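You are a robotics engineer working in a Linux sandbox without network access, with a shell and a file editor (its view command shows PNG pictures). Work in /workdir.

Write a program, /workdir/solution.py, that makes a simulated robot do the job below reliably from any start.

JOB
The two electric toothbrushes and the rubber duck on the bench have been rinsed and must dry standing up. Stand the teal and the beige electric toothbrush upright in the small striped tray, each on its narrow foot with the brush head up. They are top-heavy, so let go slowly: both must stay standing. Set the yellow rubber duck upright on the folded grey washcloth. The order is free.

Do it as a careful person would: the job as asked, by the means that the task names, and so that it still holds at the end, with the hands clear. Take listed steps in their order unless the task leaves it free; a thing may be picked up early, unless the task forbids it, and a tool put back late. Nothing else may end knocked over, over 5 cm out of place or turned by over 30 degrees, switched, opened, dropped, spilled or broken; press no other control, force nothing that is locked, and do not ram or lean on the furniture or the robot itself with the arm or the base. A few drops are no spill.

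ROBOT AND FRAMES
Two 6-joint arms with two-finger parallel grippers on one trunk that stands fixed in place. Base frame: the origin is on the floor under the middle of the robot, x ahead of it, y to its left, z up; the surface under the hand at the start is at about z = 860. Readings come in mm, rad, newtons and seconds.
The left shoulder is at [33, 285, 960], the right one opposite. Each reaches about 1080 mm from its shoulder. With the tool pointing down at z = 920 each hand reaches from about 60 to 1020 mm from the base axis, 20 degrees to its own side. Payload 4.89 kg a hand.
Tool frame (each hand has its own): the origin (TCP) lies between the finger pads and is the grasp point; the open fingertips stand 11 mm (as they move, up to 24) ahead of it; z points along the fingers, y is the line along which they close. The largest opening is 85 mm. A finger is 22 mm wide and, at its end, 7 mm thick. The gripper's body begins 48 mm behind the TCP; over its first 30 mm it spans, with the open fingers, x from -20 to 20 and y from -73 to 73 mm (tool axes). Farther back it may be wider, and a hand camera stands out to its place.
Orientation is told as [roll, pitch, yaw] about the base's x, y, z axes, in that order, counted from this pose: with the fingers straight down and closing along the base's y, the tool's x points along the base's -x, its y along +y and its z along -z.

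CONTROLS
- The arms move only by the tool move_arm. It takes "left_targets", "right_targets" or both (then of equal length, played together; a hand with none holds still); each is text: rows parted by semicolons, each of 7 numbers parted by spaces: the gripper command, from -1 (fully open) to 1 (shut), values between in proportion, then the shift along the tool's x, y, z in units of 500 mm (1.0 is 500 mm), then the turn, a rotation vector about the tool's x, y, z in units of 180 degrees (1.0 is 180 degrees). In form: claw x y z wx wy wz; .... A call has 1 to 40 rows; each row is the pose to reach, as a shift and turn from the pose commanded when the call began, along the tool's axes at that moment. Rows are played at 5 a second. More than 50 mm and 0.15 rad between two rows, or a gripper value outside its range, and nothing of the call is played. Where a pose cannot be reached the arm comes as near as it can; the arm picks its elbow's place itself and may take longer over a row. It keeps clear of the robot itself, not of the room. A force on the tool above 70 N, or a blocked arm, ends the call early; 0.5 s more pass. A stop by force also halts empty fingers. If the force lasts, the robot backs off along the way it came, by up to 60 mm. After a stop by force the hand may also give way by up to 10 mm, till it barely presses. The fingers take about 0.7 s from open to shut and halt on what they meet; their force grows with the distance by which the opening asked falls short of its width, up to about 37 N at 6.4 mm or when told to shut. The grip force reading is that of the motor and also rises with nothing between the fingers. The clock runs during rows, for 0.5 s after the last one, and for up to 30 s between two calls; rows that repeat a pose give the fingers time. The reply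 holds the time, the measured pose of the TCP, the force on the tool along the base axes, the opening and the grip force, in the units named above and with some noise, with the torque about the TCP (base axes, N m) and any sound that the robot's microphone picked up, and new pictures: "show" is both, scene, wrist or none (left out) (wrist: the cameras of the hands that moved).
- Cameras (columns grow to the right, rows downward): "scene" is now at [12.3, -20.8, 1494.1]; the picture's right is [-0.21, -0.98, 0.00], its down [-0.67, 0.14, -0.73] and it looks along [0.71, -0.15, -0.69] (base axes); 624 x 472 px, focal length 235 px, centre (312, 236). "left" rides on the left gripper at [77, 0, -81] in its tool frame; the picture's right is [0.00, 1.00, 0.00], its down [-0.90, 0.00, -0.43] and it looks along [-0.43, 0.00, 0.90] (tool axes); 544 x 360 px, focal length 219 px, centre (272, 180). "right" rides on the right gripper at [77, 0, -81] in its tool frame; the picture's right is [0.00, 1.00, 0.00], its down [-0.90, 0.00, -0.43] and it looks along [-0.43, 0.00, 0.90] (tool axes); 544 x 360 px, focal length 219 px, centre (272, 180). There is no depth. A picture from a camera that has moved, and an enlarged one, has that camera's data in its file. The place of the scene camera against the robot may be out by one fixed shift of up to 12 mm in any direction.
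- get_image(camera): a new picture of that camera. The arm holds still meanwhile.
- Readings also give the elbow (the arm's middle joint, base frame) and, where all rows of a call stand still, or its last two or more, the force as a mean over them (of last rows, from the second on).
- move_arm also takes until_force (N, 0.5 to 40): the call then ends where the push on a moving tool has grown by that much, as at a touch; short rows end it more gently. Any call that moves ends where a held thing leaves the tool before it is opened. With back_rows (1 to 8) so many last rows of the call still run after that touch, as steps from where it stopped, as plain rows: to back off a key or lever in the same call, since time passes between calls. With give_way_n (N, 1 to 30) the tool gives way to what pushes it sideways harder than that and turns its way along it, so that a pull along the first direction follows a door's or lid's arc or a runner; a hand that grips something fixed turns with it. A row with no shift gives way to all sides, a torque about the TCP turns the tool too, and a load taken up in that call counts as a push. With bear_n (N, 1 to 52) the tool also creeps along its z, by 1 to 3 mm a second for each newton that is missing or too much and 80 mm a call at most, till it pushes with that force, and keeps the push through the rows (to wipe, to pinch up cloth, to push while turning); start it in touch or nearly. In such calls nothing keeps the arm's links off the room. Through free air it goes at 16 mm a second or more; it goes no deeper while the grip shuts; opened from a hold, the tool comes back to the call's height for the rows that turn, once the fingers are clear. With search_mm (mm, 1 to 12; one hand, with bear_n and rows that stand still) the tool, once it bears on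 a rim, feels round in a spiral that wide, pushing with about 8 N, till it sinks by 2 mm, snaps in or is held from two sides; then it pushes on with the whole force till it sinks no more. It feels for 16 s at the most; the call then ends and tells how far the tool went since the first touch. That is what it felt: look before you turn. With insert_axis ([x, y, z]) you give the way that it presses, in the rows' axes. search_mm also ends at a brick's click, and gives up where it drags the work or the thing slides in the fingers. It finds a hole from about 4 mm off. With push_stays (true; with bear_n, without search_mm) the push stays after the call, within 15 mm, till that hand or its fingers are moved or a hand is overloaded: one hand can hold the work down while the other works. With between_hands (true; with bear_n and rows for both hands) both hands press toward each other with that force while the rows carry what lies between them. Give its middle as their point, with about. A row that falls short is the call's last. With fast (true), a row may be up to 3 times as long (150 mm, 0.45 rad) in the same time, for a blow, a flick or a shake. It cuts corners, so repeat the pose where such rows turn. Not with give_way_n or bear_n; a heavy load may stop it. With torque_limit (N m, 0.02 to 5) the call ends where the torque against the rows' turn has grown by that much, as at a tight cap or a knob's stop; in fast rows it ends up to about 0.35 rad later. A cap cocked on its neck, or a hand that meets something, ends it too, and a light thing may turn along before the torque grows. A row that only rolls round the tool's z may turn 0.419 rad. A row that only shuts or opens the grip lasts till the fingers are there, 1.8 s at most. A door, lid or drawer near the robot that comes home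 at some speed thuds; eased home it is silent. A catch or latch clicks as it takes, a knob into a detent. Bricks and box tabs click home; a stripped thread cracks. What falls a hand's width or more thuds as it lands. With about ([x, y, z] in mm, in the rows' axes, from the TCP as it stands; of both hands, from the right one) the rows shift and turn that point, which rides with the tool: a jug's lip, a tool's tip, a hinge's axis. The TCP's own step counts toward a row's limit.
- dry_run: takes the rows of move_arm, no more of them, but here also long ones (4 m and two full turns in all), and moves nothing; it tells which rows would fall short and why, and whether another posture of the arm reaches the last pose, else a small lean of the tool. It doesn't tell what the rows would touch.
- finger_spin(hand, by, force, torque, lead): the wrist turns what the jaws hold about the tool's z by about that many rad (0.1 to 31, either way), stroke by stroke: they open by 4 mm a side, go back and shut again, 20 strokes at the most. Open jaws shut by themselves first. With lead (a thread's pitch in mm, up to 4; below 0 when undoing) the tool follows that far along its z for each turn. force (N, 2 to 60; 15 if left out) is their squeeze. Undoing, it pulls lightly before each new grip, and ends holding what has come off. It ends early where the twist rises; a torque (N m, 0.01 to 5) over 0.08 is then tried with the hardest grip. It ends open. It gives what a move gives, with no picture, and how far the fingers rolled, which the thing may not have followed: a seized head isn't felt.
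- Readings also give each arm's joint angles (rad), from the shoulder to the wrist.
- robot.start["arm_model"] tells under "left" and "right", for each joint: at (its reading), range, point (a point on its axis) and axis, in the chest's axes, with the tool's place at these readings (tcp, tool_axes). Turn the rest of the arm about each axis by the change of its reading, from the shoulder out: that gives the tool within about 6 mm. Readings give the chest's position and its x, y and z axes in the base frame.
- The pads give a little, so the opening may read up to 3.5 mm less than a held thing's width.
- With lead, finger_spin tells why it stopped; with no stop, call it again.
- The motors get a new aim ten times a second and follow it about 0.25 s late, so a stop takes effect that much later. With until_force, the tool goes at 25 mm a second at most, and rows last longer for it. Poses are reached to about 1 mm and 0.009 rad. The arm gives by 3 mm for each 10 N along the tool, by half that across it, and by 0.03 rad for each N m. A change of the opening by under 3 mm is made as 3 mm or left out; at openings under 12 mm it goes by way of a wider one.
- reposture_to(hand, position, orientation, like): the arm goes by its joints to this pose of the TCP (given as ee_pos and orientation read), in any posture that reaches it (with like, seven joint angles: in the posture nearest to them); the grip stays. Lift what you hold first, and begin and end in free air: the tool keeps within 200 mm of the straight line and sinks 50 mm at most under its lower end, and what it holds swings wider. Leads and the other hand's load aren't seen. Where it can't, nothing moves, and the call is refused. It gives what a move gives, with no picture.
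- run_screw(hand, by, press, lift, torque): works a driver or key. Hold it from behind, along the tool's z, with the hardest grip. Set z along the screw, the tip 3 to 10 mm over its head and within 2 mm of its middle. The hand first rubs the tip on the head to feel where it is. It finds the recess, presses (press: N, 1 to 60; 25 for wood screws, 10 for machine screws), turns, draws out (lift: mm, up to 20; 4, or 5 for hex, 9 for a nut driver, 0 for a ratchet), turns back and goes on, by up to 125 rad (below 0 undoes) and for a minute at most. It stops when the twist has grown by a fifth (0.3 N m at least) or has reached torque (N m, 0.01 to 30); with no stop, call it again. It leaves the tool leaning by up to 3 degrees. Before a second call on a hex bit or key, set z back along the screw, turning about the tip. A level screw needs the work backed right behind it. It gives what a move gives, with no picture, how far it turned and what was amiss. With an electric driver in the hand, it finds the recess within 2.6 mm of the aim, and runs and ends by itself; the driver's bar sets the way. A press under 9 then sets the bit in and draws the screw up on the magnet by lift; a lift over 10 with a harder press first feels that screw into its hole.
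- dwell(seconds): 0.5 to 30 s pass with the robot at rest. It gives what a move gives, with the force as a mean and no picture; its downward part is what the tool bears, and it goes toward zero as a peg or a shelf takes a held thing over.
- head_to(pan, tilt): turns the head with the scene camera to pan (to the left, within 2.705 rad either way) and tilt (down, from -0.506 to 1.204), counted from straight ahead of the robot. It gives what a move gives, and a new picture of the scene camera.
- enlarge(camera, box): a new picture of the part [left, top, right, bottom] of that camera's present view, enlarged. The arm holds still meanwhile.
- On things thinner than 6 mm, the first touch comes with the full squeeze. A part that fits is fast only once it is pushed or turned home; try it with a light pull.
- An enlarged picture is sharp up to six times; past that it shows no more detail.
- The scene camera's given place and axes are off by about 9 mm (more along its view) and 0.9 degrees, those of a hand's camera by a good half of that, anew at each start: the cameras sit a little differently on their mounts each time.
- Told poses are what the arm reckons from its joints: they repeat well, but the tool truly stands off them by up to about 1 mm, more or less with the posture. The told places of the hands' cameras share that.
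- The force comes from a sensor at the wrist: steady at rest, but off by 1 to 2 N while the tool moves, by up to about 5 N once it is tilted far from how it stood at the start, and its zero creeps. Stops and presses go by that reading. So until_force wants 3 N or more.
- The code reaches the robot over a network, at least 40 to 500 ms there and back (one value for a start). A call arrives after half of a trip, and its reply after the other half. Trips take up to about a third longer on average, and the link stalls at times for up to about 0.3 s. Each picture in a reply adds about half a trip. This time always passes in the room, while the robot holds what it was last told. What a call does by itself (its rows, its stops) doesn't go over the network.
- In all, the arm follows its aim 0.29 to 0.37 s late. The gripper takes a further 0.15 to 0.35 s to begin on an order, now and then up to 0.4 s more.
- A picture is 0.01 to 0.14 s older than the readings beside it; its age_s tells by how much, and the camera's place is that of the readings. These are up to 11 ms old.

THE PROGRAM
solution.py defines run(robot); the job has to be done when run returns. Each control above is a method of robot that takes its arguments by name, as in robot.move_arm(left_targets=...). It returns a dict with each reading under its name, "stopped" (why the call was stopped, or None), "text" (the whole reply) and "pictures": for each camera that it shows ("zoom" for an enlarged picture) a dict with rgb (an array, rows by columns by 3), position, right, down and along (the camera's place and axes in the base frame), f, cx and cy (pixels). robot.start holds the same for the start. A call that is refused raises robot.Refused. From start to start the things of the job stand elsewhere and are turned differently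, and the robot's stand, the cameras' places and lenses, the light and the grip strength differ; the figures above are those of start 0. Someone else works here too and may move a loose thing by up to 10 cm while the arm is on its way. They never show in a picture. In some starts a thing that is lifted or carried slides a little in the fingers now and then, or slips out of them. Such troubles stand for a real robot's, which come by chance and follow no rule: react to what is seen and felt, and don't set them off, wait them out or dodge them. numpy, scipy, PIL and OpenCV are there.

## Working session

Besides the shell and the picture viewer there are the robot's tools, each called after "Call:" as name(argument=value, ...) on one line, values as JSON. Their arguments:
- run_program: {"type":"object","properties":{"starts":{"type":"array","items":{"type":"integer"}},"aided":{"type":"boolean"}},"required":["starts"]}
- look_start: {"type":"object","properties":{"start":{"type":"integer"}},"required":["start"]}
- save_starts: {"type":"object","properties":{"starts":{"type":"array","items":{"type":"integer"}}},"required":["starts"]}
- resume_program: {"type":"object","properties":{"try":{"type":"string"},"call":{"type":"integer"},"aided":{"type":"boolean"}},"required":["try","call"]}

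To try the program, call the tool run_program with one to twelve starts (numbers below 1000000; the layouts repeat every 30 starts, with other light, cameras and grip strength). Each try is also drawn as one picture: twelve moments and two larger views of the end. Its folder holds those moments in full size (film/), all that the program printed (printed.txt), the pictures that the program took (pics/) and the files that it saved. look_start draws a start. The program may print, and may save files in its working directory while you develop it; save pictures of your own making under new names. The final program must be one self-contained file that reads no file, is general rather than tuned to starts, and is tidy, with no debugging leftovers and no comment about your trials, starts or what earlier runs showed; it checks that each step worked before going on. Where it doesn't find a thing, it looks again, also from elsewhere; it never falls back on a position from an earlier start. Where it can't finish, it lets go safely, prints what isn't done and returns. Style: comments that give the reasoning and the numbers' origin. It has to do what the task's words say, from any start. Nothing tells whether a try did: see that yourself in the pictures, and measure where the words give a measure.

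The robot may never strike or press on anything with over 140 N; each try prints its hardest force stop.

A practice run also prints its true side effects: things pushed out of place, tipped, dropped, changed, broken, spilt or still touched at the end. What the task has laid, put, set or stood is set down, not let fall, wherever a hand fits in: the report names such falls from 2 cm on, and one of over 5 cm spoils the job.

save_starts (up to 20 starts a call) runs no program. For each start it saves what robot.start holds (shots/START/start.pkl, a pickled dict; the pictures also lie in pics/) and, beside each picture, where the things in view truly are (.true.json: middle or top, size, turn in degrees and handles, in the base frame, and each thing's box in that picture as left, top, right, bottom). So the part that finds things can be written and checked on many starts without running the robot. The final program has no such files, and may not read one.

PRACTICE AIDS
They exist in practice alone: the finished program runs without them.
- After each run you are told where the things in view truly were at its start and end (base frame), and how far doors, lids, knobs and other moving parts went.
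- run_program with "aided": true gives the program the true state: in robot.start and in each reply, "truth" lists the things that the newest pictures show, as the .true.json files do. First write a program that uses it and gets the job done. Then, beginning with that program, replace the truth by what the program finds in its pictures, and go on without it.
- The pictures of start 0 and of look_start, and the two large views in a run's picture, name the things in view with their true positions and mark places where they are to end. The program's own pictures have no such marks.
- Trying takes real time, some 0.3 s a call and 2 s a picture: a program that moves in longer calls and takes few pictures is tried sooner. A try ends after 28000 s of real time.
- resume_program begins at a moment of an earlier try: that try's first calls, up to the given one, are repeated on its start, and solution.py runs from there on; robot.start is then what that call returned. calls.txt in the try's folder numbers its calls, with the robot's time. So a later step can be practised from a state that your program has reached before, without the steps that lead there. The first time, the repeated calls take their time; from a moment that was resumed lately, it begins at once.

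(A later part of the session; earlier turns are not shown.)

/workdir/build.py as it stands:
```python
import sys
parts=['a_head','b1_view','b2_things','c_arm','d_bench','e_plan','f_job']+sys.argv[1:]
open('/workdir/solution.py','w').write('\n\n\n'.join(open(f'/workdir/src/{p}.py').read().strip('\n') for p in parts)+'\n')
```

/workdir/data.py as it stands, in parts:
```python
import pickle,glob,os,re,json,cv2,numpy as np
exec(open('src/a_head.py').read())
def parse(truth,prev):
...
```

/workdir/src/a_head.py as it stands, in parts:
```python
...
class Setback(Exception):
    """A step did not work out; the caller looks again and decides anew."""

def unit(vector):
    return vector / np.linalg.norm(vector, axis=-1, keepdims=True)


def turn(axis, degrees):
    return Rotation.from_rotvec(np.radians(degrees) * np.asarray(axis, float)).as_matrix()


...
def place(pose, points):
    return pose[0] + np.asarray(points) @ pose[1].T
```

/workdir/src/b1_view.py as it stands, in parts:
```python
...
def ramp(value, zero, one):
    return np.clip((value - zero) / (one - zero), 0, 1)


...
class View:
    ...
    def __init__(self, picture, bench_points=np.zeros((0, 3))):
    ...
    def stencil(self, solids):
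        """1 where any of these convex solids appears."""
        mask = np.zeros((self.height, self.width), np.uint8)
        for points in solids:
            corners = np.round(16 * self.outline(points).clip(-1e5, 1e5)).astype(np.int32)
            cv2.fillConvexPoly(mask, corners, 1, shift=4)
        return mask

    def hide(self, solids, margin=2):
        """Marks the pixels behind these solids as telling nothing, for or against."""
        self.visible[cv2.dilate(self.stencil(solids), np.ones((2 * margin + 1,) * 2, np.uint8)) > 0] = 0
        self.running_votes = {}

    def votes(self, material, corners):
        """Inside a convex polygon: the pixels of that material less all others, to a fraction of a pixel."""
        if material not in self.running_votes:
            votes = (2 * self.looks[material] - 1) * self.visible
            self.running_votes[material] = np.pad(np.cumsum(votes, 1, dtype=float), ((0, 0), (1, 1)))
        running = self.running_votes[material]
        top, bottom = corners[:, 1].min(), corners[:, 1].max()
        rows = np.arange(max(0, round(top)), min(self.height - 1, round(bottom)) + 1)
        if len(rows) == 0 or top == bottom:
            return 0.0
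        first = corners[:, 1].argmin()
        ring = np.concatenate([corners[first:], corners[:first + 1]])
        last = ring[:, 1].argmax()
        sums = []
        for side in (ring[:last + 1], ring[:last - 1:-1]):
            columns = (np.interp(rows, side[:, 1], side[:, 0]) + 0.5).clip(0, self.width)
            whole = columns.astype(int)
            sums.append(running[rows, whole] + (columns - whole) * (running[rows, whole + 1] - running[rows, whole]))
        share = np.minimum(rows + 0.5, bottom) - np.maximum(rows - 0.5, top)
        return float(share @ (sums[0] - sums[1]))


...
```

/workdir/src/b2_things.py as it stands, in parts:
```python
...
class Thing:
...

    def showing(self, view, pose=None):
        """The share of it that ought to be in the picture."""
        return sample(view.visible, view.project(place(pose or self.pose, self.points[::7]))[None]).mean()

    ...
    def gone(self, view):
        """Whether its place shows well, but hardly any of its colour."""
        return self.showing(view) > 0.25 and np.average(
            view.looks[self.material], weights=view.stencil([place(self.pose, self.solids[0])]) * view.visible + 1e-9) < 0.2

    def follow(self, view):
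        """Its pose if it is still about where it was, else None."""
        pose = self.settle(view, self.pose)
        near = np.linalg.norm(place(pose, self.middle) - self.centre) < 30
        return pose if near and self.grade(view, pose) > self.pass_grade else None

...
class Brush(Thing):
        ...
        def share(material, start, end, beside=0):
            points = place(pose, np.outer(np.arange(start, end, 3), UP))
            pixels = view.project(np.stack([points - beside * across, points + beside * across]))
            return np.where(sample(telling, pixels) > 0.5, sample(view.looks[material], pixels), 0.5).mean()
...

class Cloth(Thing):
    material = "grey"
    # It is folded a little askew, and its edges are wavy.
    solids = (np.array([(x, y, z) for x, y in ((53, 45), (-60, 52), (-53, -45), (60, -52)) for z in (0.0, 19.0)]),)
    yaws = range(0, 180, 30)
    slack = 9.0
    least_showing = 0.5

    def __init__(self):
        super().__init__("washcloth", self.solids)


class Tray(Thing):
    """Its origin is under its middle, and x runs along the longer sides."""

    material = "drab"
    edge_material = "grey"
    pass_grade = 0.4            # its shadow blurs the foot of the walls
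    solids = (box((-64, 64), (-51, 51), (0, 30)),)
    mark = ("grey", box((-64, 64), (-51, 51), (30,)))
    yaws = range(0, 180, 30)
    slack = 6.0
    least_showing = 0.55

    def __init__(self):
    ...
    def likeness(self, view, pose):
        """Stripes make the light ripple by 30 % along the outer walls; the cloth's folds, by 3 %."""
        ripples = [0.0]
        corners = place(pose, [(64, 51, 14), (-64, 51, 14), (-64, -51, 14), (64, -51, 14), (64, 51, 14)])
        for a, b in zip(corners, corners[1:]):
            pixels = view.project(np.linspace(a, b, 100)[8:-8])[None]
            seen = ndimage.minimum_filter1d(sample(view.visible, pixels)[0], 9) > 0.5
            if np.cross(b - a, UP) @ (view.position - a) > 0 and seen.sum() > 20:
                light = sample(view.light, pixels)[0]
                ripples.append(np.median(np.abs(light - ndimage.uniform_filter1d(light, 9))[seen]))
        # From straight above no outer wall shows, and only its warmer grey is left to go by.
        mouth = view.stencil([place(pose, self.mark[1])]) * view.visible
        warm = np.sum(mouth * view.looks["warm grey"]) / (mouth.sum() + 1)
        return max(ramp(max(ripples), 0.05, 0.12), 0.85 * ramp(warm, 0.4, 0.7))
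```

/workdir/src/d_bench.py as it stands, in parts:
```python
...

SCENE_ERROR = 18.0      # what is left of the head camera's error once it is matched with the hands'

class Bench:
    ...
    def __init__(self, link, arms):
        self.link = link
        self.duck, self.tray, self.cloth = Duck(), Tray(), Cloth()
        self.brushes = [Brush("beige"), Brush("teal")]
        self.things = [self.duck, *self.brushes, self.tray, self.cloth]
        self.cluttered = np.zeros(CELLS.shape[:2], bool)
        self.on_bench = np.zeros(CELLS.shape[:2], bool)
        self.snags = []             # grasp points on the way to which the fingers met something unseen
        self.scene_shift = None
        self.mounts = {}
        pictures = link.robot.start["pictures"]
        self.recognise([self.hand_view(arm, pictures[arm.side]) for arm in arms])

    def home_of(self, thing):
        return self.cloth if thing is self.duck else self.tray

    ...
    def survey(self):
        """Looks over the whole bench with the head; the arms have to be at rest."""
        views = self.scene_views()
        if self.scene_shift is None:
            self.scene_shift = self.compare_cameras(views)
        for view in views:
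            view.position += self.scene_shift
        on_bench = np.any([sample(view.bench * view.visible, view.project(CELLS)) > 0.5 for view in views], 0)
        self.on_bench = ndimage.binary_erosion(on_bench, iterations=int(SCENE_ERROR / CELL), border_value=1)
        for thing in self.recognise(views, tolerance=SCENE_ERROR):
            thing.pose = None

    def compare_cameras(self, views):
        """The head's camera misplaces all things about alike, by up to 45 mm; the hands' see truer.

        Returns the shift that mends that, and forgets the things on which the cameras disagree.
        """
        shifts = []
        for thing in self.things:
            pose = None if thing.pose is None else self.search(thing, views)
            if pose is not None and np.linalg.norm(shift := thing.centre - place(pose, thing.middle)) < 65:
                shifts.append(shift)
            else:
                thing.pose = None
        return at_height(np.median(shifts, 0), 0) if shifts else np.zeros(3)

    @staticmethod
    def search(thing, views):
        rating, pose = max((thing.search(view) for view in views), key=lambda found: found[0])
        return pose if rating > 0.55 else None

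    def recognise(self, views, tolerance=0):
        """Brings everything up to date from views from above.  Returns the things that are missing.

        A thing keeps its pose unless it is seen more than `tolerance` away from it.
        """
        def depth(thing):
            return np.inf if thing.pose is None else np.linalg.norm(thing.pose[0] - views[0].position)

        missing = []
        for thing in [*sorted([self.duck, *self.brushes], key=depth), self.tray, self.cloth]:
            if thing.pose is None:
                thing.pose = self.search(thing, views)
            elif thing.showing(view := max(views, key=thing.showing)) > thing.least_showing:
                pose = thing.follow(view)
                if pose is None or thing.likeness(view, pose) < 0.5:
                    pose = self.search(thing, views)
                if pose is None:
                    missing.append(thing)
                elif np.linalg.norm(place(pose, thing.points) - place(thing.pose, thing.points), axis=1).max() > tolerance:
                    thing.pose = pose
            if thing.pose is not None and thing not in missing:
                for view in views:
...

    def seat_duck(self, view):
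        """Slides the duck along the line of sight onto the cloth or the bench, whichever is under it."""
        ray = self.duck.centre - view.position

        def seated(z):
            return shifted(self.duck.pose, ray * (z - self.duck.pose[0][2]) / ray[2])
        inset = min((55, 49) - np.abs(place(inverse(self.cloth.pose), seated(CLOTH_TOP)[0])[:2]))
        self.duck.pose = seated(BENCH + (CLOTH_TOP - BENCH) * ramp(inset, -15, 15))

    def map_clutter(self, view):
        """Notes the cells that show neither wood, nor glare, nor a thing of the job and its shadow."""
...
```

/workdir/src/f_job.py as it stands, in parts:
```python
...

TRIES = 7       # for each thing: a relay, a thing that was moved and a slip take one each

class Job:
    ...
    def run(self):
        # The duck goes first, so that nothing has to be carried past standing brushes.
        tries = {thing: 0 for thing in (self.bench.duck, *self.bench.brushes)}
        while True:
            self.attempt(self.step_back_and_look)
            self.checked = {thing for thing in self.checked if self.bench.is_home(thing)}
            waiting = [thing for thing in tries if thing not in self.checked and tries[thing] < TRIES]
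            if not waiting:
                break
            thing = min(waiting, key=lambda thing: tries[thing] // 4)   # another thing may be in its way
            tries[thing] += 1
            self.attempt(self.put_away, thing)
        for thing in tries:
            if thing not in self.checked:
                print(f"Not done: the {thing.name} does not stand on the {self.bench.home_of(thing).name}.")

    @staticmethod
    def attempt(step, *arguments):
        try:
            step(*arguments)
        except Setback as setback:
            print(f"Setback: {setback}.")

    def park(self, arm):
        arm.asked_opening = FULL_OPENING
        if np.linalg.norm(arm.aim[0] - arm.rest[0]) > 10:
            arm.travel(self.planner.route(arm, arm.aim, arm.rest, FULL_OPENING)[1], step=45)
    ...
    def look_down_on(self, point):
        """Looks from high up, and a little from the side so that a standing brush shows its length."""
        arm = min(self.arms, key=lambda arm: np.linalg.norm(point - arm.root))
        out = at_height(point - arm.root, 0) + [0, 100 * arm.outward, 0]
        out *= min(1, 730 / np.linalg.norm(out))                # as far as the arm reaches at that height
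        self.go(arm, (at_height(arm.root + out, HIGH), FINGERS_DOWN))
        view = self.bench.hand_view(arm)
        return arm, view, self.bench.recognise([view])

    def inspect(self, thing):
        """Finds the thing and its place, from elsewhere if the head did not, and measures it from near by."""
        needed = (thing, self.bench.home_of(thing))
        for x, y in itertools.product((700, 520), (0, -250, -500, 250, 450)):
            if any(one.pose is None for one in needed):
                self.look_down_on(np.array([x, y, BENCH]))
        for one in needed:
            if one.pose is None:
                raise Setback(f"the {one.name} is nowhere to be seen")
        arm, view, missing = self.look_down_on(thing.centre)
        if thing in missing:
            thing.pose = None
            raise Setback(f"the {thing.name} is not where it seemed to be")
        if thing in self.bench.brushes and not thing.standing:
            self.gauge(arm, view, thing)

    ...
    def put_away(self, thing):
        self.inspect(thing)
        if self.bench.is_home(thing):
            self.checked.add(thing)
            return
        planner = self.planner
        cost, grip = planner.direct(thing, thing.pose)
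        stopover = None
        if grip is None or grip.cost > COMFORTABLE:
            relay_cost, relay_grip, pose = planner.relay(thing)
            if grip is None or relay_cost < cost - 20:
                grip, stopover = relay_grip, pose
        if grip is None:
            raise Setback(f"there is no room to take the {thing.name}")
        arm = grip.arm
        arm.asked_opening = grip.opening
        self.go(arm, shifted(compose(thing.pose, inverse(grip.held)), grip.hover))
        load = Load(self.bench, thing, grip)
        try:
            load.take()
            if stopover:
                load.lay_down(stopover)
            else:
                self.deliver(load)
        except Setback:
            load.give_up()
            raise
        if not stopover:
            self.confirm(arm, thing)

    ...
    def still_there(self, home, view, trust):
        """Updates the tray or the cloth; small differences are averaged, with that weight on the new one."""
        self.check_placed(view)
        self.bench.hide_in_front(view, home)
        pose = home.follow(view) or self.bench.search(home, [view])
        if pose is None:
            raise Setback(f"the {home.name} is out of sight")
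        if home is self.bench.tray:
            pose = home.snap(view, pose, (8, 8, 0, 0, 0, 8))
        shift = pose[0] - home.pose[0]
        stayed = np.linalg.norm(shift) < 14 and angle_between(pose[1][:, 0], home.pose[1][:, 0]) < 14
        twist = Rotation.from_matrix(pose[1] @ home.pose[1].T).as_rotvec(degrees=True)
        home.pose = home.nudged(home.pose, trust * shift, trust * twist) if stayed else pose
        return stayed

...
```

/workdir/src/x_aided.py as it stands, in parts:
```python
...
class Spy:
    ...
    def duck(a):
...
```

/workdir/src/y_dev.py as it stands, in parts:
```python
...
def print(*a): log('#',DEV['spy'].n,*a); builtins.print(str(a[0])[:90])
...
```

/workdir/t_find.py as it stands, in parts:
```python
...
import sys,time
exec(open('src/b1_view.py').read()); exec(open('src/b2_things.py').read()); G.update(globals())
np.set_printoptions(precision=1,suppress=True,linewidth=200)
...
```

```bash
cd /workdir && python3 - <<'EOF'
def sub(path, old, new):
    s=open(path).read(); assert s.count(old)==1,(path,old[:50],s.count(old)); open(path,'w').write(s.replace(old,new))
def between(path, a, b, new):
    s=open(path).read(); assert s.count(a)==1,(path,a); i=s.index(a); j=s.index(b,i) if b else len(s); open(path,'w').write(s[:i]+new+s[j:])
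p='src/a_head.py'
sub(p,'''def unit(vector):''','''class DeadEnd(Setback):
    """A setback that another try will hardly mend."""


def unit(vector):''')
p='src/b1_view.py'
sub(p,'''    def votes(self, material, corners):''','''    def share(self, material, solid):
        """The share of that material in what shows of a convex solid."""
        return np.average(self.looks[material], weights=self.stencil([solid]) * self.visible + 1e-9)

    def votes(self, material, corners):''')
p='src/b2_things.py'
between(p,'        return self.showing(view) > 0.25 and','\n    def follow','''        return self.showing(view) > 0.25 and view.share(self.material, place(self.pose, self.solids[0])) < 0.2
''')
sub(p,'''        super().__init__("washcloth", self.solids)
''','''        super().__init__("washcloth", self.solids)

    def likeness(self, view, pose):
        """A fifth of the cloth at most has the warmer grey of the tray, of clear plastic and of glare."""
        return ramp(view.share("warm grey", place(pose, self.solids[0])), 0.45, 0.25)
''')
between(p,'        mouth = view.stencil','        return max(ramp(max(ripples)','''        warm = view.share("warm grey", place(pose, self.mark[1]))
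''')
p='src/d_bench.py'
sub(p,'self.scene_shift = None','self.head_mount = None')
between(p,'        if self.scene_shift is None:','        on_bench =','''        self.head_mount = self.head_mount or self.compare_cameras(views)
        for view in views:
            view.position, view.axes = view.position + self.head_mount[0], self.head_mount[1] @ view.axes
''')
between(p,'    def compare_cameras','    def seat_duck','''    def compare_cameras(self, views):
        """The head's camera misplaces things by up to 45 mm; those of the hands see truer.

        Returns the shift and the rotation of the head's camera that mend that, and forgets the
        things on which the cameras disagree.
        """
        true, seen = [], []
        for thing in self.things:
            pose = None if thing.pose is None else self.search(thing, views, within=65)
            if pose is None:
                thing.pose = None
            else:
                true.append(thing.centre - views[0].position)
                seen.append(place(pose, thing.middle) - views[0].position)
        true, seen = np.reshape(true, (-1, 3)), np.reshape(seen, (-1, 3))

        def mount(x):       # x counts in the errors that the mount is said to have: 12 mm and 0.9 degrees
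            return 12 * x[:3], turn(x[3:], 0.9)

        def misses(x):      # a thing is placed to 4 mm, which is 0.004 rad from the head
            shift, rotation = mount(x)
            return np.append((unit(seen) @ rotation.T - unit(true - shift)) / 0.004, x)
        return mount(optimize.least_squares(misses, np.zeros(6), loss="soft_l1").x)

    @staticmethod
    def search(thing, views, within=np.inf):
        """The pose that fits best, if it fits well and is no farther than that from where the thing was."""
        rating, pose = max((thing.search(view) for view in views), key=itemgetter(0))
        if rating < 0.55 or (thing.pose and np.linalg.norm(place(pose, thing.middle) - thing.centre) > within):
            return None
        return pose

    def recognise(self, views, tolerance=0, within=np.inf):
        """Brings everything up to date from views from above.  Returns the things that are missing.

        A thing keeps its pose unless it is seen more than `tolerance` away from it.
        """
        def depth(thing):
            return np.inf if thing.pose is None else np.linalg.norm(thing.pose[0] - views[0].position)

        missing = []
        for thing in [*sorted([self.duck, *self.brushes], key=depth), self.tray, self.cloth]:
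            if thing.pose is None:
                thing.pose = self.search(thing, views)
            elif thing.showing(view := max(views, key=thing.showing)) > thing.least_showing:
                pose = thing.follow(view)
                if pose is None or thing.likeness(view, pose) < 0.5:
                    pose = self.search(thing, views, within)
                if pose is None:
                    missing.append(thing)
                elif thing.way_to(pose) > tolerance:
                    thing.pose = pose
            if thing.pose is not None and thing not in missing:
                for view in views:
                    view.hide([place(thing.pose, solid) for solid in thing.bulk])
        if self.duck.pose is not None and self.cloth.pose is not None:
            self.seat_duck(min(views, key=lambda view: np.linalg.norm(view.position - self.duck.centre)))
        for view in views:
            self.map_clutter(view)
        return missing

''')
sub(p,'''SCENE_ERROR = 18.0 ''','''MOVED_AT_MOST = 135.0   # others move a thing by up to 100 mm; the rest is the error of two pictures
SCENE_ERROR = 18.0 ''')
sub('src/b2_things.py','''    def showing(self, view, pose=None):''','''    def way_to(self, pose):
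        """The farthest that any of its points is from where that pose has it."""
        return np.linalg.norm(place(pose, self.points) - place(self.pose, self.points), axis=1).max()

    def showing(self, view, pose=None):''')
p='src/f_job.py'
sub(p,'self.bench.recognise([view])','self.bench.recognise([view], within=MOVED_AT_MOST)')
sub(p,'self.bench.search(home, [view])','self.bench.search(home, [view], MOVED_AT_MOST)')
sub(p,'TRIES = 7       # for each thing: a relay, a thing that was moved and a slip take one each','TRIES = 12      # for each thing: a relay, a thing that was moved and a slip take one each, a dead end four')
sub(p,'''            tries[thing] += 1
            self.attempt(self.put_away, thing)
''','''            setback = self.attempt(self.put_away, thing)
            tries[thing] += 4 if isinstance(setback, DeadEnd) else 1
''')
sub(p,'''        for thing in tries:
            if thing not in self.checked:
                print(f"Not done: the {thing.name} does not stand on the {self.bench.home_of(thing).name}.")
''','''        for thing in tries:
            if thing not in self.checked:
                print(f"Not done: the {thing.name} does not stand {self.bench.home_of(thing).where}.")
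''')
sub(p,'''    def attempt(step, *arguments):
        try:
            step(*arguments)
        except Setback as setback:
            print(f"Setback: {setback}.")
''','''    def attempt(step, *arguments):
        """Runs the step.  Returns the setback that ended it, or None."""
        try:
            step(*arguments)
        except Setback as setback:
            print(f"Setback: {setback}.")
            return setback
        return None
''')
sub(p,'raise Setback(f"the {one.name} is nowhere','raise DeadEnd(f"the {one.name} is nowhere')
sub(p,'raise Setback(f"there is no room to take','raise DeadEnd(f"there is no room to take')
sub('src/b2_things.py','''class Cloth(Thing):
    material = "grey"
''','''class Cloth(Thing):
    """Its origin is under its middle."""

    where = "on the washcloth"
    material = "grey"
''')
sub('src/b2_things.py','''    material = "drab"
''','''    where = "in the striped tray"
    material = "drab"
''')
EOF
python3 build.py y_dev
```

```text
(no output)
```

Call:
run_program(starts=[60,63,68,69,74,77,83,85,86,87], aided=true)

```text
start 60: the program ran to its end; ended at 163 s after 108 calls; force stops 0; side effects: none; picture: runs/015_start60/film.png
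truly, at the start (base frame, mm): electric toothbrush middle [754.0, 20.0, 877.0], turned 90.0 degrees; trinket tray top [616.0, 105.0, 864.0], turned -1.0 degrees; electric toothbrush middle [711.0, 335.0, 877.0], turned 90.0 degrees; rubber duck middle [651.0, -111.0, 898.0], turned 159.0 degrees; folded washcloth middle [717.0, -382.0, 870.0], turned 88.0 degrees; striped tray middle [616.0, 105.0, 875.0], turned -1.0 degrees; rechargeable battery middle [805.0, 180.0, 867.0], turned 110.0 degrees; makeup brush middle [795.0, 341.0, 866.0], turned 88.0 degrees; toothbrush head middle [822.0, 335.0, 880.0], turned 90.0 degrees; rechargeable battery middle [850.0, 180.0, 867.0], turned 100.0 degrees; makeup brush middle [845.0, 341.0, 866.0], turned 93.0 degrees; rechargeable battery middle [895.0, 180.0, 867.0], turned 90.0 degrees; press-on nail stand middle [805.0, -250.0, 872.0], turned 90.0 degrees; toothbrush head middle [866.0, 20.0, 880.0], turned 90.0 degrees; dosing cup middle [925.0, 370.0, 888.0], turned 90.0 degrees; fizzy tablet middle [845.0, 470.0, 863.0], turned 90.0 degrees
truly, at the end (base frame, mm): electric toothbrush middle [650.0, 82.0, 939.0], turned 130.0 degrees; trinket tray top [616.0, 105.0, 864.0], turned -1.0 degrees; electric toothbrush middle [582.0, 129.0, 939.0], turned 50.0 degrees; rubber duck middle [720.0, -379.0, 919.0], turned 159.0 degrees; folded washcloth middle [717.0, -382.0, 870.0], turned 87.0 degrees
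truly, parts that move: nails drawer slides from 0 (shut) to 285 (open) mm: 0 at the start, 0 to 0 on the way, 0 at the end; uv start key slides from 0 (shut) to 2 (open) mm: -0 at the start, -0 to -0 on the way, -0 at the end; nail lamp key slides from 0 (shut) to 2 (open) mm: -0 at the start, -0 to -0 on the way, -0 at the end; dental drawer slides from 0 (shut) to 285 (open) mm: 0 at the start, 0 to 0 on the way, 0 at the end; toothbrush power key slides from 0 (shut) to 2 (open) mm: 0.2 at the start, -0 to 0.2 on the way, -0 at the end; sunday lid turns from 0 (shut) to 120 (open) degrees: -0 at the start, -0 to -0 on the way, -0 at the end; saturday lid turns from 0 (shut) to 120 (open) degrees: -0 at the start, -0 to -0 on the way, -0 at the end; friday lid turns from 0 (shut) to 120 (open) degrees: -0 at the start, -0 to -0 on the way, -0 at the end

start 63: the program ran to its end; ended at 319 s after 174 calls; force stops 0; side effects: none; picture: runs/015_start63/film.png
truly, at the start (base frame, mm): electric toothbrush middle [704.0, -30.0, 877.0], turned 90.0 degrees; trinket tray top [554.0, 97.0, 864.0], turned 24.0 degrees; electric toothbrush middle [661.0, 285.0, 877.0], turned 90.0 degrees; rubber duck middle [641.0, -181.0, 898.0], turned 84.0 degrees; folded washcloth middle [567.0, -310.0, 870.0], turned -99.0 degrees; press-on nail stand middle [755.0, -300.0, 872.0], turned 90.0 degrees; striped tray middle [554.0, 97.0, 875.0], turned 24.0 degrees; press-on nail stand middle [835.0, -300.0, 872.0], turned 90.0 degrees; gel brush middle [755.0, -137.0, 865.0], turned 96.0 degrees; makeup brush middle [745.0, 292.0, 866.0], turned 88.0 degrees; toothbrush head middle [772.0, 285.0, 880.0], turned 90.0 degrees; rechargeable battery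 middle [755.0, 131.0, 867.0], turned 110.0 degrees; toothbrush middle [755.0, -500.0, 868.0], turned 92.0 degrees; gel polish pot middle [845.0, -180.0, 869.0], turned 90.0 degrees; makeup brush middle [795.0, 292.0, 866.0], turned 93.0 degrees; rechargeable battery middle [800.0, 131.0, 867.0], turned 100.0 degrees
truly, at the end (base frame, mm): electric toothbrush middle [531.0, 63.0, 939.0], turned 126.0 degrees; trinket tray top [554.0, 97.0, 864.0], turned 24.0 degrees; electric toothbrush middle [579.0, 129.0, 939.0], turned 52.0 degrees; rubber duck middle [564.0, -312.0, 919.0], turned 85.0 degrees; folded washcloth middle [567.0, -310.0, 870.0], turned -99.0 degrees
truly, parts that move: nail lamp key slides from 0 (shut) to 2 (open) mm: -0 at the start, -0 to -0 on the way, -0 at the end; nails drawer slides from 0 (shut) to 285 (open) mm: 0 at the start, 0 to 0 on the way, 0 at the end; toothbrush power key slides from 0 (shut) to 2 (open) mm: 0.2 at the start, -0 to 0.2 on the way, -0 at the end; dental drawer slides from 0 (shut) to 285 (open) mm: 0 at the start, 0 to 0 on the way, 0 at the end; sunday lid turns from 0 (shut) to 120 (open) degrees: -0 at the start, -0 to -0 on the way, -0 at the end; saturday lid turns from 0 (shut) to 120 (open) degrees: -0 at the start, -0 to -0 on the way, -0 at the end; friday lid turns from 0 (shut) to 120 (open) degrees: -0 at the start, -0 to -0 on the way, -0 at the end; thursday lid turns from 0 (shut) to 120 (open) degrees: -0 at the start, -0 to -0 on the way, -0 at the end
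Setback: the striped tray is out of sight.
Setback: the striped tray is out of sight.
Setback: the striped tray is out of sight.
Setback: the striped tray is out of sight.

start 68: the program ran to its end; ended at 211 s after 147 calls; force stops 0; side effects: none; picture: runs/015_start68/film.png
truly, at the start (base frame, mm): electric toothbrush middle [804.0, 20.0, 877.0], turned 90.0 degrees; trinket tray top [622.0, 182.0, 864.0], turned -159.0 degrees; electric toothbrush middle [761.0, 335.0, 877.0], turned 90.0 degrees; rubber duck middle [632.0, 9.0, 898.0], turned -53.0 degrees; folded washcloth middle [614.0, -138.0, 870.0], turned -37.0 degrees; makeup brush middle [845.0, 341.0, 866.0], turned 88.0 degrees; sunday lid middle [849.0, 597.0, 888.0], turned to -0.0 degrees (shut 0.0, open 120.0); toothbrush head middle [872.0, 335.0, 880.0], turned 90.0 degrees; striped tray middle [622.0, 182.0, 875.0], turned -159.0 degrees; fizzy tablet middle [895.0, 470.0, 863.0], turned 90.0 degrees; saturday lid middle [849.0, 635.0, 888.0], turned to -0.0 degrees (shut 0.0, open 120.0); fizzy tablet middle [895.0, 510.0, 863.0], turned 90.0 degrees; makeup brush middle [895.0, 341.0, 866.0], turned 93.0 degrees; friday lid middle [849.0, 672.0, 888.0], turned to -0.0 degrees (shut 0.0, open 120.0); fizzy tablet middle [935.0, 470.0, 863.0], turned 90.0 degrees; fizzy tablet middle [935.0, 510.0, 863.0], turned 90.0 degrees
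truly, at the end (base frame, mm): electric toothbrush middle [597.0, 154.0, 939.0], turned 34.0 degrees; trinket tray top [622.0, 182.0, 864.0], turned -159.0 degrees; electric toothbrush middle [644.0, 217.0, 939.0], turned 51.0 degrees; rubber duck middle [608.0, -139.0, 919.0], turned -53.0 degrees; folded washcloth middle [614.0, -138.0, 870.0], turned -37.0 degrees
truly, parts that move: sunday lid turns from 0 (shut) to 120 (open) degrees: -0 at the start, -0 to -0 on the way, -0 at the end; saturday lid turns from 0 (shut) to 120 (open) degrees: -0 at the start, -0 to -0 on the way, -0 at the end; friday lid turns from 0 (shut) to 120 (open) degrees: -0 at the start, -0 to -0 on the way, -0 at the end; nails drawer slides from 0 (shut) to 285 (open) mm: 0 at the start, 0 to 0 on the way, 0 at the end; thursday lid turns from 0 (shut) to 120 (open) degrees: -0 at the start, -0 to -0 on the way, -0 at the end; wednesday lid turns from 0 (shut) to 120 (open) degrees: -0 at the start, -0 to -0 on the way, -0 at the end; tuesday lid turns from 0 (shut) to 120 (open) degrees: -0 at the start, -0 to -0 on the way, -0 at the end
Setback: stopped in row 3 (left hand): the held thing left the tool.
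Setback: stopped in row 2 (left hand): the held thing left the tool.

start 69: the program ran to its end; ended at 189 s after 108 calls; force stops 0; side effects: none; picture: runs/015_start69/film.png
truly, at the start (base frame, mm): electric toothbrush middle [804.0, 20.0, 877.0], turned 90.0 degrees; trinket tray top [673.0, 197.0, 864.0], turned 15.0 degrees; electric toothbrush middle [761.0, 335.0, 877.0], turned 90.0 degrees; rubber duck middle [778.0, -105.0, 898.0], turned 0.0 degrees; folded washcloth middle [710.0, -317.0, 870.0], turned 33.0 degrees; striped tray middle [673.0, 197.0, 875.0], turned 15.0 degrees; press-on nail stand middle [855.0, -250.0, 872.0], turned 90.0 degrees; rechargeable battery middle [855.0, 180.0, 867.0], turned 110.0 degrees; gel brush middle [855.0, -88.0, 865.0], turned 96.0 degrees
truly, at the end (base frame, mm): electric toothbrush middle [645.0, 169.0, 939.0], turned 50.0 degrees; trinket tray top [673.0, 197.0, 864.0], turned 15.0 degrees; electric toothbrush middle [702.0, 224.0, 939.0], turned 31.0 degrees; rubber duck middle [707.0, -319.0, 919.0], turned 0.0 degrees; folded washcloth middle [710.0, -317.0, 870.0], turned 33.0 degrees
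truly, parts that move: nail lamp key slides from 0 (shut) to 2 (open) mm: -0 at the start, -0 to -0 on the way, -0 at the end; nails drawer slides from 0 (shut) to 285 (open) mm: 0 at the start, 0 to 0 on the way, 0 at the end; toothbrush power key slides from 0 (shut) to 2 (open) mm: 0.2 at the start, -0 to 0.2 on the way, -0 at the end; dental drawer slides from 0 (shut) to 285 (open) mm: 0 at the start, 0 to 0 on the way, 0 at the end; uv start key slides from 0 (shut) to 2 (open) mm: -0 at the start, -0 to -0 on the way, -0 at the end; sunday lid turns from 0 (shut) to 120 (open) degrees: -0 at the start, -0 to -0 on the way, -0 at the end; saturday lid turns from 0 (shut) to 120 (open) degrees: -0 at the start, -0 to -0 on the way, -0 at the end; friday lid turns from 0 (shut) to 120 (open) degrees: -0 at the start, -0 to -0 on the way, -0 at the end

start 74: the program ran to its end; ended at 202 s after 105 calls; force stops 0; side effects: none; picture: runs/015_start74/film.png
truly, at the start (base frame, mm): electric toothbrush middle [754.0, 20.0, 877.0], turned 90.0 degrees; trinket tray top [571.0, 142.0, 864.0], turned -143.0 degrees; electric toothbrush middle [711.0, 335.0, 877.0], turned 90.0 degrees; rubber duck middle [560.0, -24.0, 898.0], turned -57.0 degrees; folded washcloth middle [683.0, -288.0, 870.0], turned 152.0 degrees; press-on nail stand middle [805.0, -250.0, 872.0], turned 90.0 degrees; toothbrush middle [805.0, -450.0, 868.0], turned 92.0 degrees; striped tray middle [571.0, 142.0, 875.0], turned -143.0 degrees; press-on nail stand middle [885.0, -250.0, 872.0], turned 90.0 degrees; comb middle [860.0, -450.0, 862.0], turned 92.0 degrees; gel brush middle [805.0, -87.0, 865.0], turned 96.0 degrees; gel polish pot middle [895.0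, -130.0, 869.0], turned 90.0 degrees; emery board middle [910.0, -450.0, 862.0], turned 92.0 degrees; makeup brush middle [795.0, 342.0, 866.0], turned 88.0 degrees; gold bangle middle [815.0, -630.0, 864.0], turned 90.0 degrees; toothbrush head middle [822.0, 335.0, 880.0], turned 90.0 degrees
truly, at the end (base frame, mm): electric toothbrush middle [555.0, 107.0, 939.0], turned 30.0 degrees; trinket tray top [571.0, 142.0, 864.0], turned -143.0 degrees; electric toothbrush middle [582.0, 184.0, 939.0], turned 51.0 degrees; rubber duck middle [684.0, -287.0, 919.0], turned -57.0 degrees; folded washcloth middle [683.0, -288.0, 870.0], turned 152.0 degrees
truly, parts that move: nails drawer slides from 0 (shut) to 285 (open) mm: 0 at the start, 0 to 0 on the way, 0 at the end; nail lamp key slides from 0 (shut) to 2 (open) mm: -0 at the start, -0 to -0 on the way, -0 at the end; uv start key slides from 0 (shut) to 2 (open) mm: -0 at the start, -0 to -0 on the way, -0 at the end; dental drawer slides from 0 (shut) to 285 (open) mm: 0 at the start, 0 to 0 on the way, 0 at the end; brush washer switch turns from -8 (shut) to 8 (open) degrees: -8 at the start, -8 to -8 on the way, -8 at the end; sunday lid turns from 0 (shut) to 120 (open) degrees: -0 at the start, -0 to -0 on the way, -0 at the end; saturday lid turns from 0 (shut) to 120 (open) degrees: -0 at the start, -0 to -0 on the way, -0 at the end; friday lid turns from 0 (shut) to 120 (open) degrees: -0 at the start, -0 to -0 on the way, -0 at the end

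start 77: the program ran to its end; ended at 151 s after 102 calls; force stops 0; side effects: none; picture: runs/015_start77/film.png
truly, at the start (base frame, mm): electric toothbrush middle [704.0, -30.0, 877.0], turned 90.0 degrees; trinket tray top [550.0, 34.0, 864.0], turned 177.0 degrees; electric toothbrush middle [661.0, 285.0, 877.0], turned 90.0 degrees; rubber duck middle [494.0, -190.0, 898.0], turned 2.0 degrees; folded washcloth middle [552.0, -441.0, 870.0], turned -78.0 degrees; press-on nail stand middle [755.0, -300.0, 872.0], turned 90.0 degrees; striped tray middle [550.0, 34.0, 875.0], turned 177.0 degrees; toothbrush middle [755.0, -500.0, 868.0], turned 92.0 degrees; press-on nail stand middle [835.0, -300.0, 872.0], turned 90.0 degrees; gel brush middle [755.0, -137.0, 865.0], turned 96.0 degrees; comb middle [810.0, -500.0, 862.0], turned 92.0 degrees; gel polish pot middle [845.0, -180.0, 869.0], turned 90.0 degrees; emery board middle [860.0, -500.0, 862.0], turned 92.0 degrees; rechargeable battery middle [755.0, 131.0, 867.0], turned 110.0 degrees; toothbrush head middle [816.0, -30.0, 880.0], turned 90.0 degrees
truly, at the end (base frame, mm): electric toothbrush middle [582.0, 10.0, 939.0], turned 130.0 degrees; trinket tray top [550.0, 34.0, 864.0], turned 177.0 degrees; electric toothbrush middle [517.0, 56.0, 939.0], turned 49.0 degrees; rubber duck middle [549.0, -440.0, 919.0], turned 2.0 degrees; folded washcloth middle [552.0, -441.0, 870.0], turned -78.0 degrees
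truly, parts that move: nails drawer slides from 0 (shut) to 285 (open) mm: 0 at the start, 0 to 0 on the way, 0 at the end; dental drawer slides from 0 (shut) to 285 (open) mm: 0 at the start, 0 to 0 on the way, 0 at the end; uv start key slides from 0 (shut) to 2 (open) mm: -0 at the start, -0 to -0 on the way, -0 at the end; nail lamp key slides from 0 (shut) to 2 (open) mm: -0 at the start, -0 to -0 on the way, -0 at the end; toothbrush power key slides from 0 (shut) to 2 (open) mm: 0.2 at the start, -0 to 0.2 on the way, -0 at the end; sunday lid turns from 0 (shut) to 120 (open) degrees: -0 at the start, -0 to -0 on the way, -0 at the end; saturday lid turns from 0 (shut) to 120 (open) degrees: -0 at the start, -0 to -0 on the way, -0 at the end; friday lid turns from 0 (shut) to 120 (open) degrees: -0 at the start, -0 to -0 on the way, -0 at the end
Setback: stopped in row 3 (right hand): the held thing left the tool.

start 83: the program ran to its end; ended at 151 s after 95 calls; force stops 0; side effects: none; picture: runs/015_start83/film.png
truly, at the start (base frame, mm): electric toothbrush middle [704.0, -30.0, 877.0], turned 90.0 degrees; trinket tray top [652.0, 110.0, 864.0], turned -117.0 degrees; electric toothbrush middle [661.0, 285.0, 877.0], turned 90.0 degrees; rubber duck middle [526.0, -51.0, 898.0], turned 139.0 degrees; folded washcloth middle [629.0, -262.0, 870.0], turned -21.0 degrees; toothbrush head middle [772.0, 285.0, 880.0], turned 90.0 degrees; makeup brush middle [745.0, 291.0, 866.0], turned 88.0 degrees; makeup brush middle [795.0, 291.0, 866.0], turned 93.0 degrees; press-on nail stand middle [755.0, -300.0, 872.0], turned 90.0 degrees; striped tray middle [652.0, 110.0, 875.0], turned -117.0 degrees; rechargeable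 battery middle [755.0, 130.0, 867.0], turned 110.0 degrees; fizzy tablet middle [795.0, 420.0, 863.0], turned 90.0 degrees; rechargeable battery middle [800.0, 130.0, 867.0], turned 100.0 degrees; gel brush middle [755.0, -138.0, 865.0], turned 96.0 degrees; dosing cup middle [875.0, 320.0, 888.0], turned 90.0 degrees; fizzy tablet middle [795.0, 460.0, 863.0], turned 90.0 degrees
truly, at the end (base frame, mm): electric toothbrush middle [659.0, 72.0, 939.0], turned 130.0 degrees; trinket tray top [652.0, 110.0, 864.0], turned -117.0 degrees; electric toothbrush middle [650.0, 150.0, 939.0], turned 52.0 degrees; rubber duck middle [624.0, -263.0, 919.0], turned 144.0 degrees; folded washcloth middle [629.0, -262.0, 870.0], turned -21.0 degrees
truly, parts that move: nails drawer slides from 0 (shut) to 285 (open) mm: 0 at the start, 0 to 0 on the way, 0 at the end; nail lamp key slides from 0 (shut) to 2 (open) mm: -0 at the start, -0 to -0 on the way, -0 at the end; toothbrush power key slides from 0 (shut) to 2 (open) mm: 0.2 at the start, -0 to 0.2 on the way, -0 at the end; sunday lid turns from 0 (shut) to 120 (open) degrees: -0 at the start, -0 to -0 on the way, -0 at the end; saturday lid turns from 0 (shut) to 120 (open) degrees: -0 at the start, -0 to -0 on the way, -0 at the end; friday lid turns from 0 (shut) to 120 (open) degrees: -0 at the start, -0 to -0 on the way, -0 at the end; thursday lid turns from 0 (shut) to 120 (open) degrees: -0 at the start, -0 to -0 on the way, -0 at the end; wednesday lid turns from 0 (shut) to 120 (open) degrees: -0 at the start, -0 to -0 on the way, -0 at the end
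Setback: the rubber duck is not where it was.

start 85: the program ran to its end; ended at 174 s after 105 calls; force stops 0; side effects: none; picture: runs/015_start85/film.png
truly, at the start (base frame, mm): electric toothbrush middle [804.0, 20.0, 877.0], turned 90.0 degrees; trinket tray top [613.0, 199.0, 864.0], turned 113.0 degrees; electric toothbrush middle [761.0, 335.0, 877.0], turned 90.0 degrees; rubber duck middle [741.0, -109.0, 898.0], turned -149.0 degrees; folded washcloth middle [591.0, -165.0, 870.0], turned 179.0 degrees; striped tray middle [613.0, 199.0, 875.0], turned 113.0 degrees; makeup brush middle [845.0, 341.0, 866.0], turned 88.0 degrees; toothbrush head middle [872.0, 335.0, 880.0], turned 90.0 degrees; rechargeable battery middle [855.0, 180.0, 867.0], turned 110.0 degrees; makeup brush middle [895.0, 341.0, 866.0], turned 93.0 degrees; rechargeable battery middle [900.0, 180.0, 867.0], turned 100.0 degrees; fizzy tablet middle [895.0, 470.0, 863.0], turned 90.0 degrees; press-on nail stand middle [855.0, -250.0, 872.0], turned 90.0 degrees; gel brush middle [855.0, -88.0, 865.0], turned 96.0 degrees; rechargeable battery middle [945.0, 180.0, 867.0], turned 90.0 degrees; dosing cup middle [975.0, 370.0, 888.0], turned 90.0 degrees
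truly, at the end (base frame, mm): electric toothbrush middle [608.0, 161.0, 939.0], turned 31.0 degrees; trinket tray top [613.0, 199.0, 864.0], turned 113.0 degrees; electric toothbrush middle [618.0, 242.0, 939.0], turned 51.0 degrees; rubber duck middle [593.0, -162.0, 919.0], turned -149.0 degrees; folded washcloth middle [591.0, -165.0, 870.0], turned 179.0 degrees; toothbrush head middle [618.0, 242.0, 1050.0], turned 51.0 degrees
truly, parts that move: nail lamp key slides from 0 (shut) to 2 (open) mm: -0 at the start, -0 to -0 on the way, -0 at the end; nails drawer slides from 0 (shut) to 285 (open) mm: 0 at the start, 0 to 0 on the way, 0 at the end; toothbrush power key slides from 0 (shut) to 2 (open) mm: 0.1 at the start, 0.1 to 0.1 on the way, 0.1 at the end; sunday lid turns from 0 (shut) to 120 (open) degrees: -0 at the start, -0 to -0 on the way, -0 at the end; saturday lid turns from 0 (shut) to 120 (open) degrees: -0 at the start, -0 to -0 on the way, -0 at the end; friday lid turns from 0 (shut) to 120 (open) degrees: -0 at the start, -0 to -0 on the way, -0 at the end; thursday lid turns from 0 (shut) to 120 (open) degrees: -0 at the start, -0 to -0 on the way, -0 at the end; wednesday lid turns from 0 (shut) to 120 (open) degrees: -0 at the start, -0 to -0 on the way, -0 at the end

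start 86: the program ran to its end; ended at 171 s after 117 calls; force stops 0; side effects: none; picture: runs/015_start86/film.png
truly, at the start (base frame, mm): electric toothbrush middle [754.0, -30.0, 877.0], turned 90.0 degrees; trinket tray top [589.0, 90.0, 864.0], turned 8.0 degrees; electric toothbrush middle [711.0, 285.0, 877.0], turned 90.0 degrees; rubber duck middle [655.0, -100.0, 898.0], turned -168.0 degrees; folded washcloth middle [689.0, -300.0, 870.0], turned 91.0 degrees; makeup brush middle [795.0, 291.0, 866.0], turned 88.0 degrees; toothbrush head middle [822.0, 285.0, 880.0], turned 90.0 degrees; striped tray middle [589.0, 90.0, 875.0], turned 8.0 degrees; makeup brush middle [845.0, 291.0, 866.0], turned 93.0 degrees; rechargeable battery middle [805.0, 130.0, 867.0], turned 110.0 degrees; fizzy tablet middle [845.0, 420.0, 863.0], turned 90.0 degrees; rechargeable battery middle [850.0, 130.0, 867.0], turned 100.0 degrees; fizzy tablet middle [845.0, 460.0, 863.0], turned 90.0 degrees; dosing cup middle [925.0, 320.0, 888.0], turned 90.0 degrees; fizzy tablet middle [885.0, 420.0, 863.0], turned 90.0 degrees; sunday lid middle [799.0, 547.0, 888.0], turned to -0.0 degrees (shut 0.0, open 120.0)
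truly, at the end (base frame, mm): electric toothbrush middle [558.0, 64.0, 939.0], turned 130.0 degrees; trinket tray top [589.0, 90.0, 864.0], turned 8.0 degrees; electric toothbrush middle [622.0, 120.0, 939.0], turned 29.0 degrees; rubber duck middle [694.0, -299.0, 919.0], turned -162.0 degrees; folded washcloth middle [689.0, -300.0, 870.0], turned 91.0 degrees
truly, parts that move: sunday lid turns from 0 (shut) to 120 (open) degrees: -0 at the start, -0 to -0 on the way, -0 at the end; nail lamp key slides from 0 (shut) to 2 (open) mm: -0 at the start, -0 to -0 on the way, -0 at the end; nails drawer slides from 0 (shut) to 285 (open) mm: 0 at the start, 0 to 0 on the way, 0 at the end; toothbrush power key slides from 0 (shut) to 2 (open) mm: 0.2 at the start, -0 to 0.2 on the way, -0 at the end; uv start key slides from 0 (shut) to 2 (open) mm: -0 at the start, -0 to -0 on the way, -0 at the end; saturday lid turns from 0 (shut) to 120 (open) degrees: -0 at the start, -0 to -0 on the way, -0 at the end; friday lid turns from 0 (shut) to 120 (open) degrees: -0 at the start, -0 to -0 on the way, -0 at the end; thursday lid turns from 0 (shut) to 120 (open) degrees: -0 at the start, -0 to -0 on the way, -0 at the end
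Setback: the rubber duck is not where it was.

start 87: the program ran to its end; ended at 180 s after 117 calls; force stops 0; side effects: none; picture: runs/015_start87/film.png
truly, at the start (base frame, mm): electric toothbrush middle [754.0, -30.0, 877.0], turned 90.0 degrees; trinket tray top [575.0, 56.0, 864.0], turned 65.0 degrees; electric toothbrush middle [711.0, 285.0, 877.0], turned 90.0 degrees; rubber duck middle [669.0, -133.0, 898.0], turned -32.0 degrees; folded washcloth middle [639.0, -436.0, 870.0], turned 145.0 degrees; striped tray middle [575.0, 56.0, 875.0], turned 65.0 degrees; press-on nail stand middle [805.0, -300.0, 872.0], turned 90.0 degrees; gel brush middle [805.0, -137.0, 865.0], turned 96.0 degrees; rechargeable battery middle [805.0, 131.0, 867.0], turned 110.0 degrees; press-on nail stand middle [885.0, -300.0, 872.0], turned 90.0 degrees; toothbrush middle [805.0, -500.0, 868.0], turned 92.0 degrees; makeup brush middle [795.0, 292.0, 866.0], turned 88.0 degrees; toothbrush head middle [822.0, 285.0, 880.0], turned 90.0 degrees; gel polish pot middle [895.0, -180.0, 869.0], turned 90.0 degrees; rechargeable battery middle [850.0, 131.0, 867.0], turned 100.0 degrees; comb middle [860.0, -500.0, 862.0], turned 92.0 degrees
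truly, at the end (base frame, mm): electric toothbrush middle [578.0, 15.0, 939.0], turned 130.0 degrees; trinket tray top [575.0, 56.0, 864.0], turned 65.0 degrees; electric toothbrush middle [569.0, 96.0, 939.0], turned 51.0 degrees; rubber duck middle [639.0, -431.0, 919.0], turned -35.0 degrees; folded washcloth middle [639.0, -436.0, 870.0], turned 145.0 degrees
truly, parts that move: nail lamp key slides from 0 (shut) to 2 (open) mm: -0 at the start, -0 to -0 on the way, -0 at the end; nails drawer slides from 0 (shut) to 285 (open) mm: 0 at the start, 0 to 0 on the way, 0 at the end; uv start key slides from 0 (shut) to 2 (open) mm: -0 at the start, -0 to -0 on the way, -0 at the end; dental drawer slides from 0 (shut) to 285 (open) mm: 0 at the start, 0 to 0 on the way, 0 at the end; toothbrush power key slides from 0 (shut) to 2 (open) mm: 0.2 at the start, -0 to 0.2 on the way, -0 at the end; sunday lid turns from 0 (shut) to 120 (open) degrees: -0 at the start, -0 to -0 on the way, -0 at the end; saturday lid turns from 0 (shut) to 120 (open) degrees: -0 at the start, -0 to -0 on the way, -0 at the end; friday lid turns from 0 (shut) to 120 (open) degrees: -0 at the start, -0 to -0 on the way, -0 at the end
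Setback: the rubber duck is not where it was.
```

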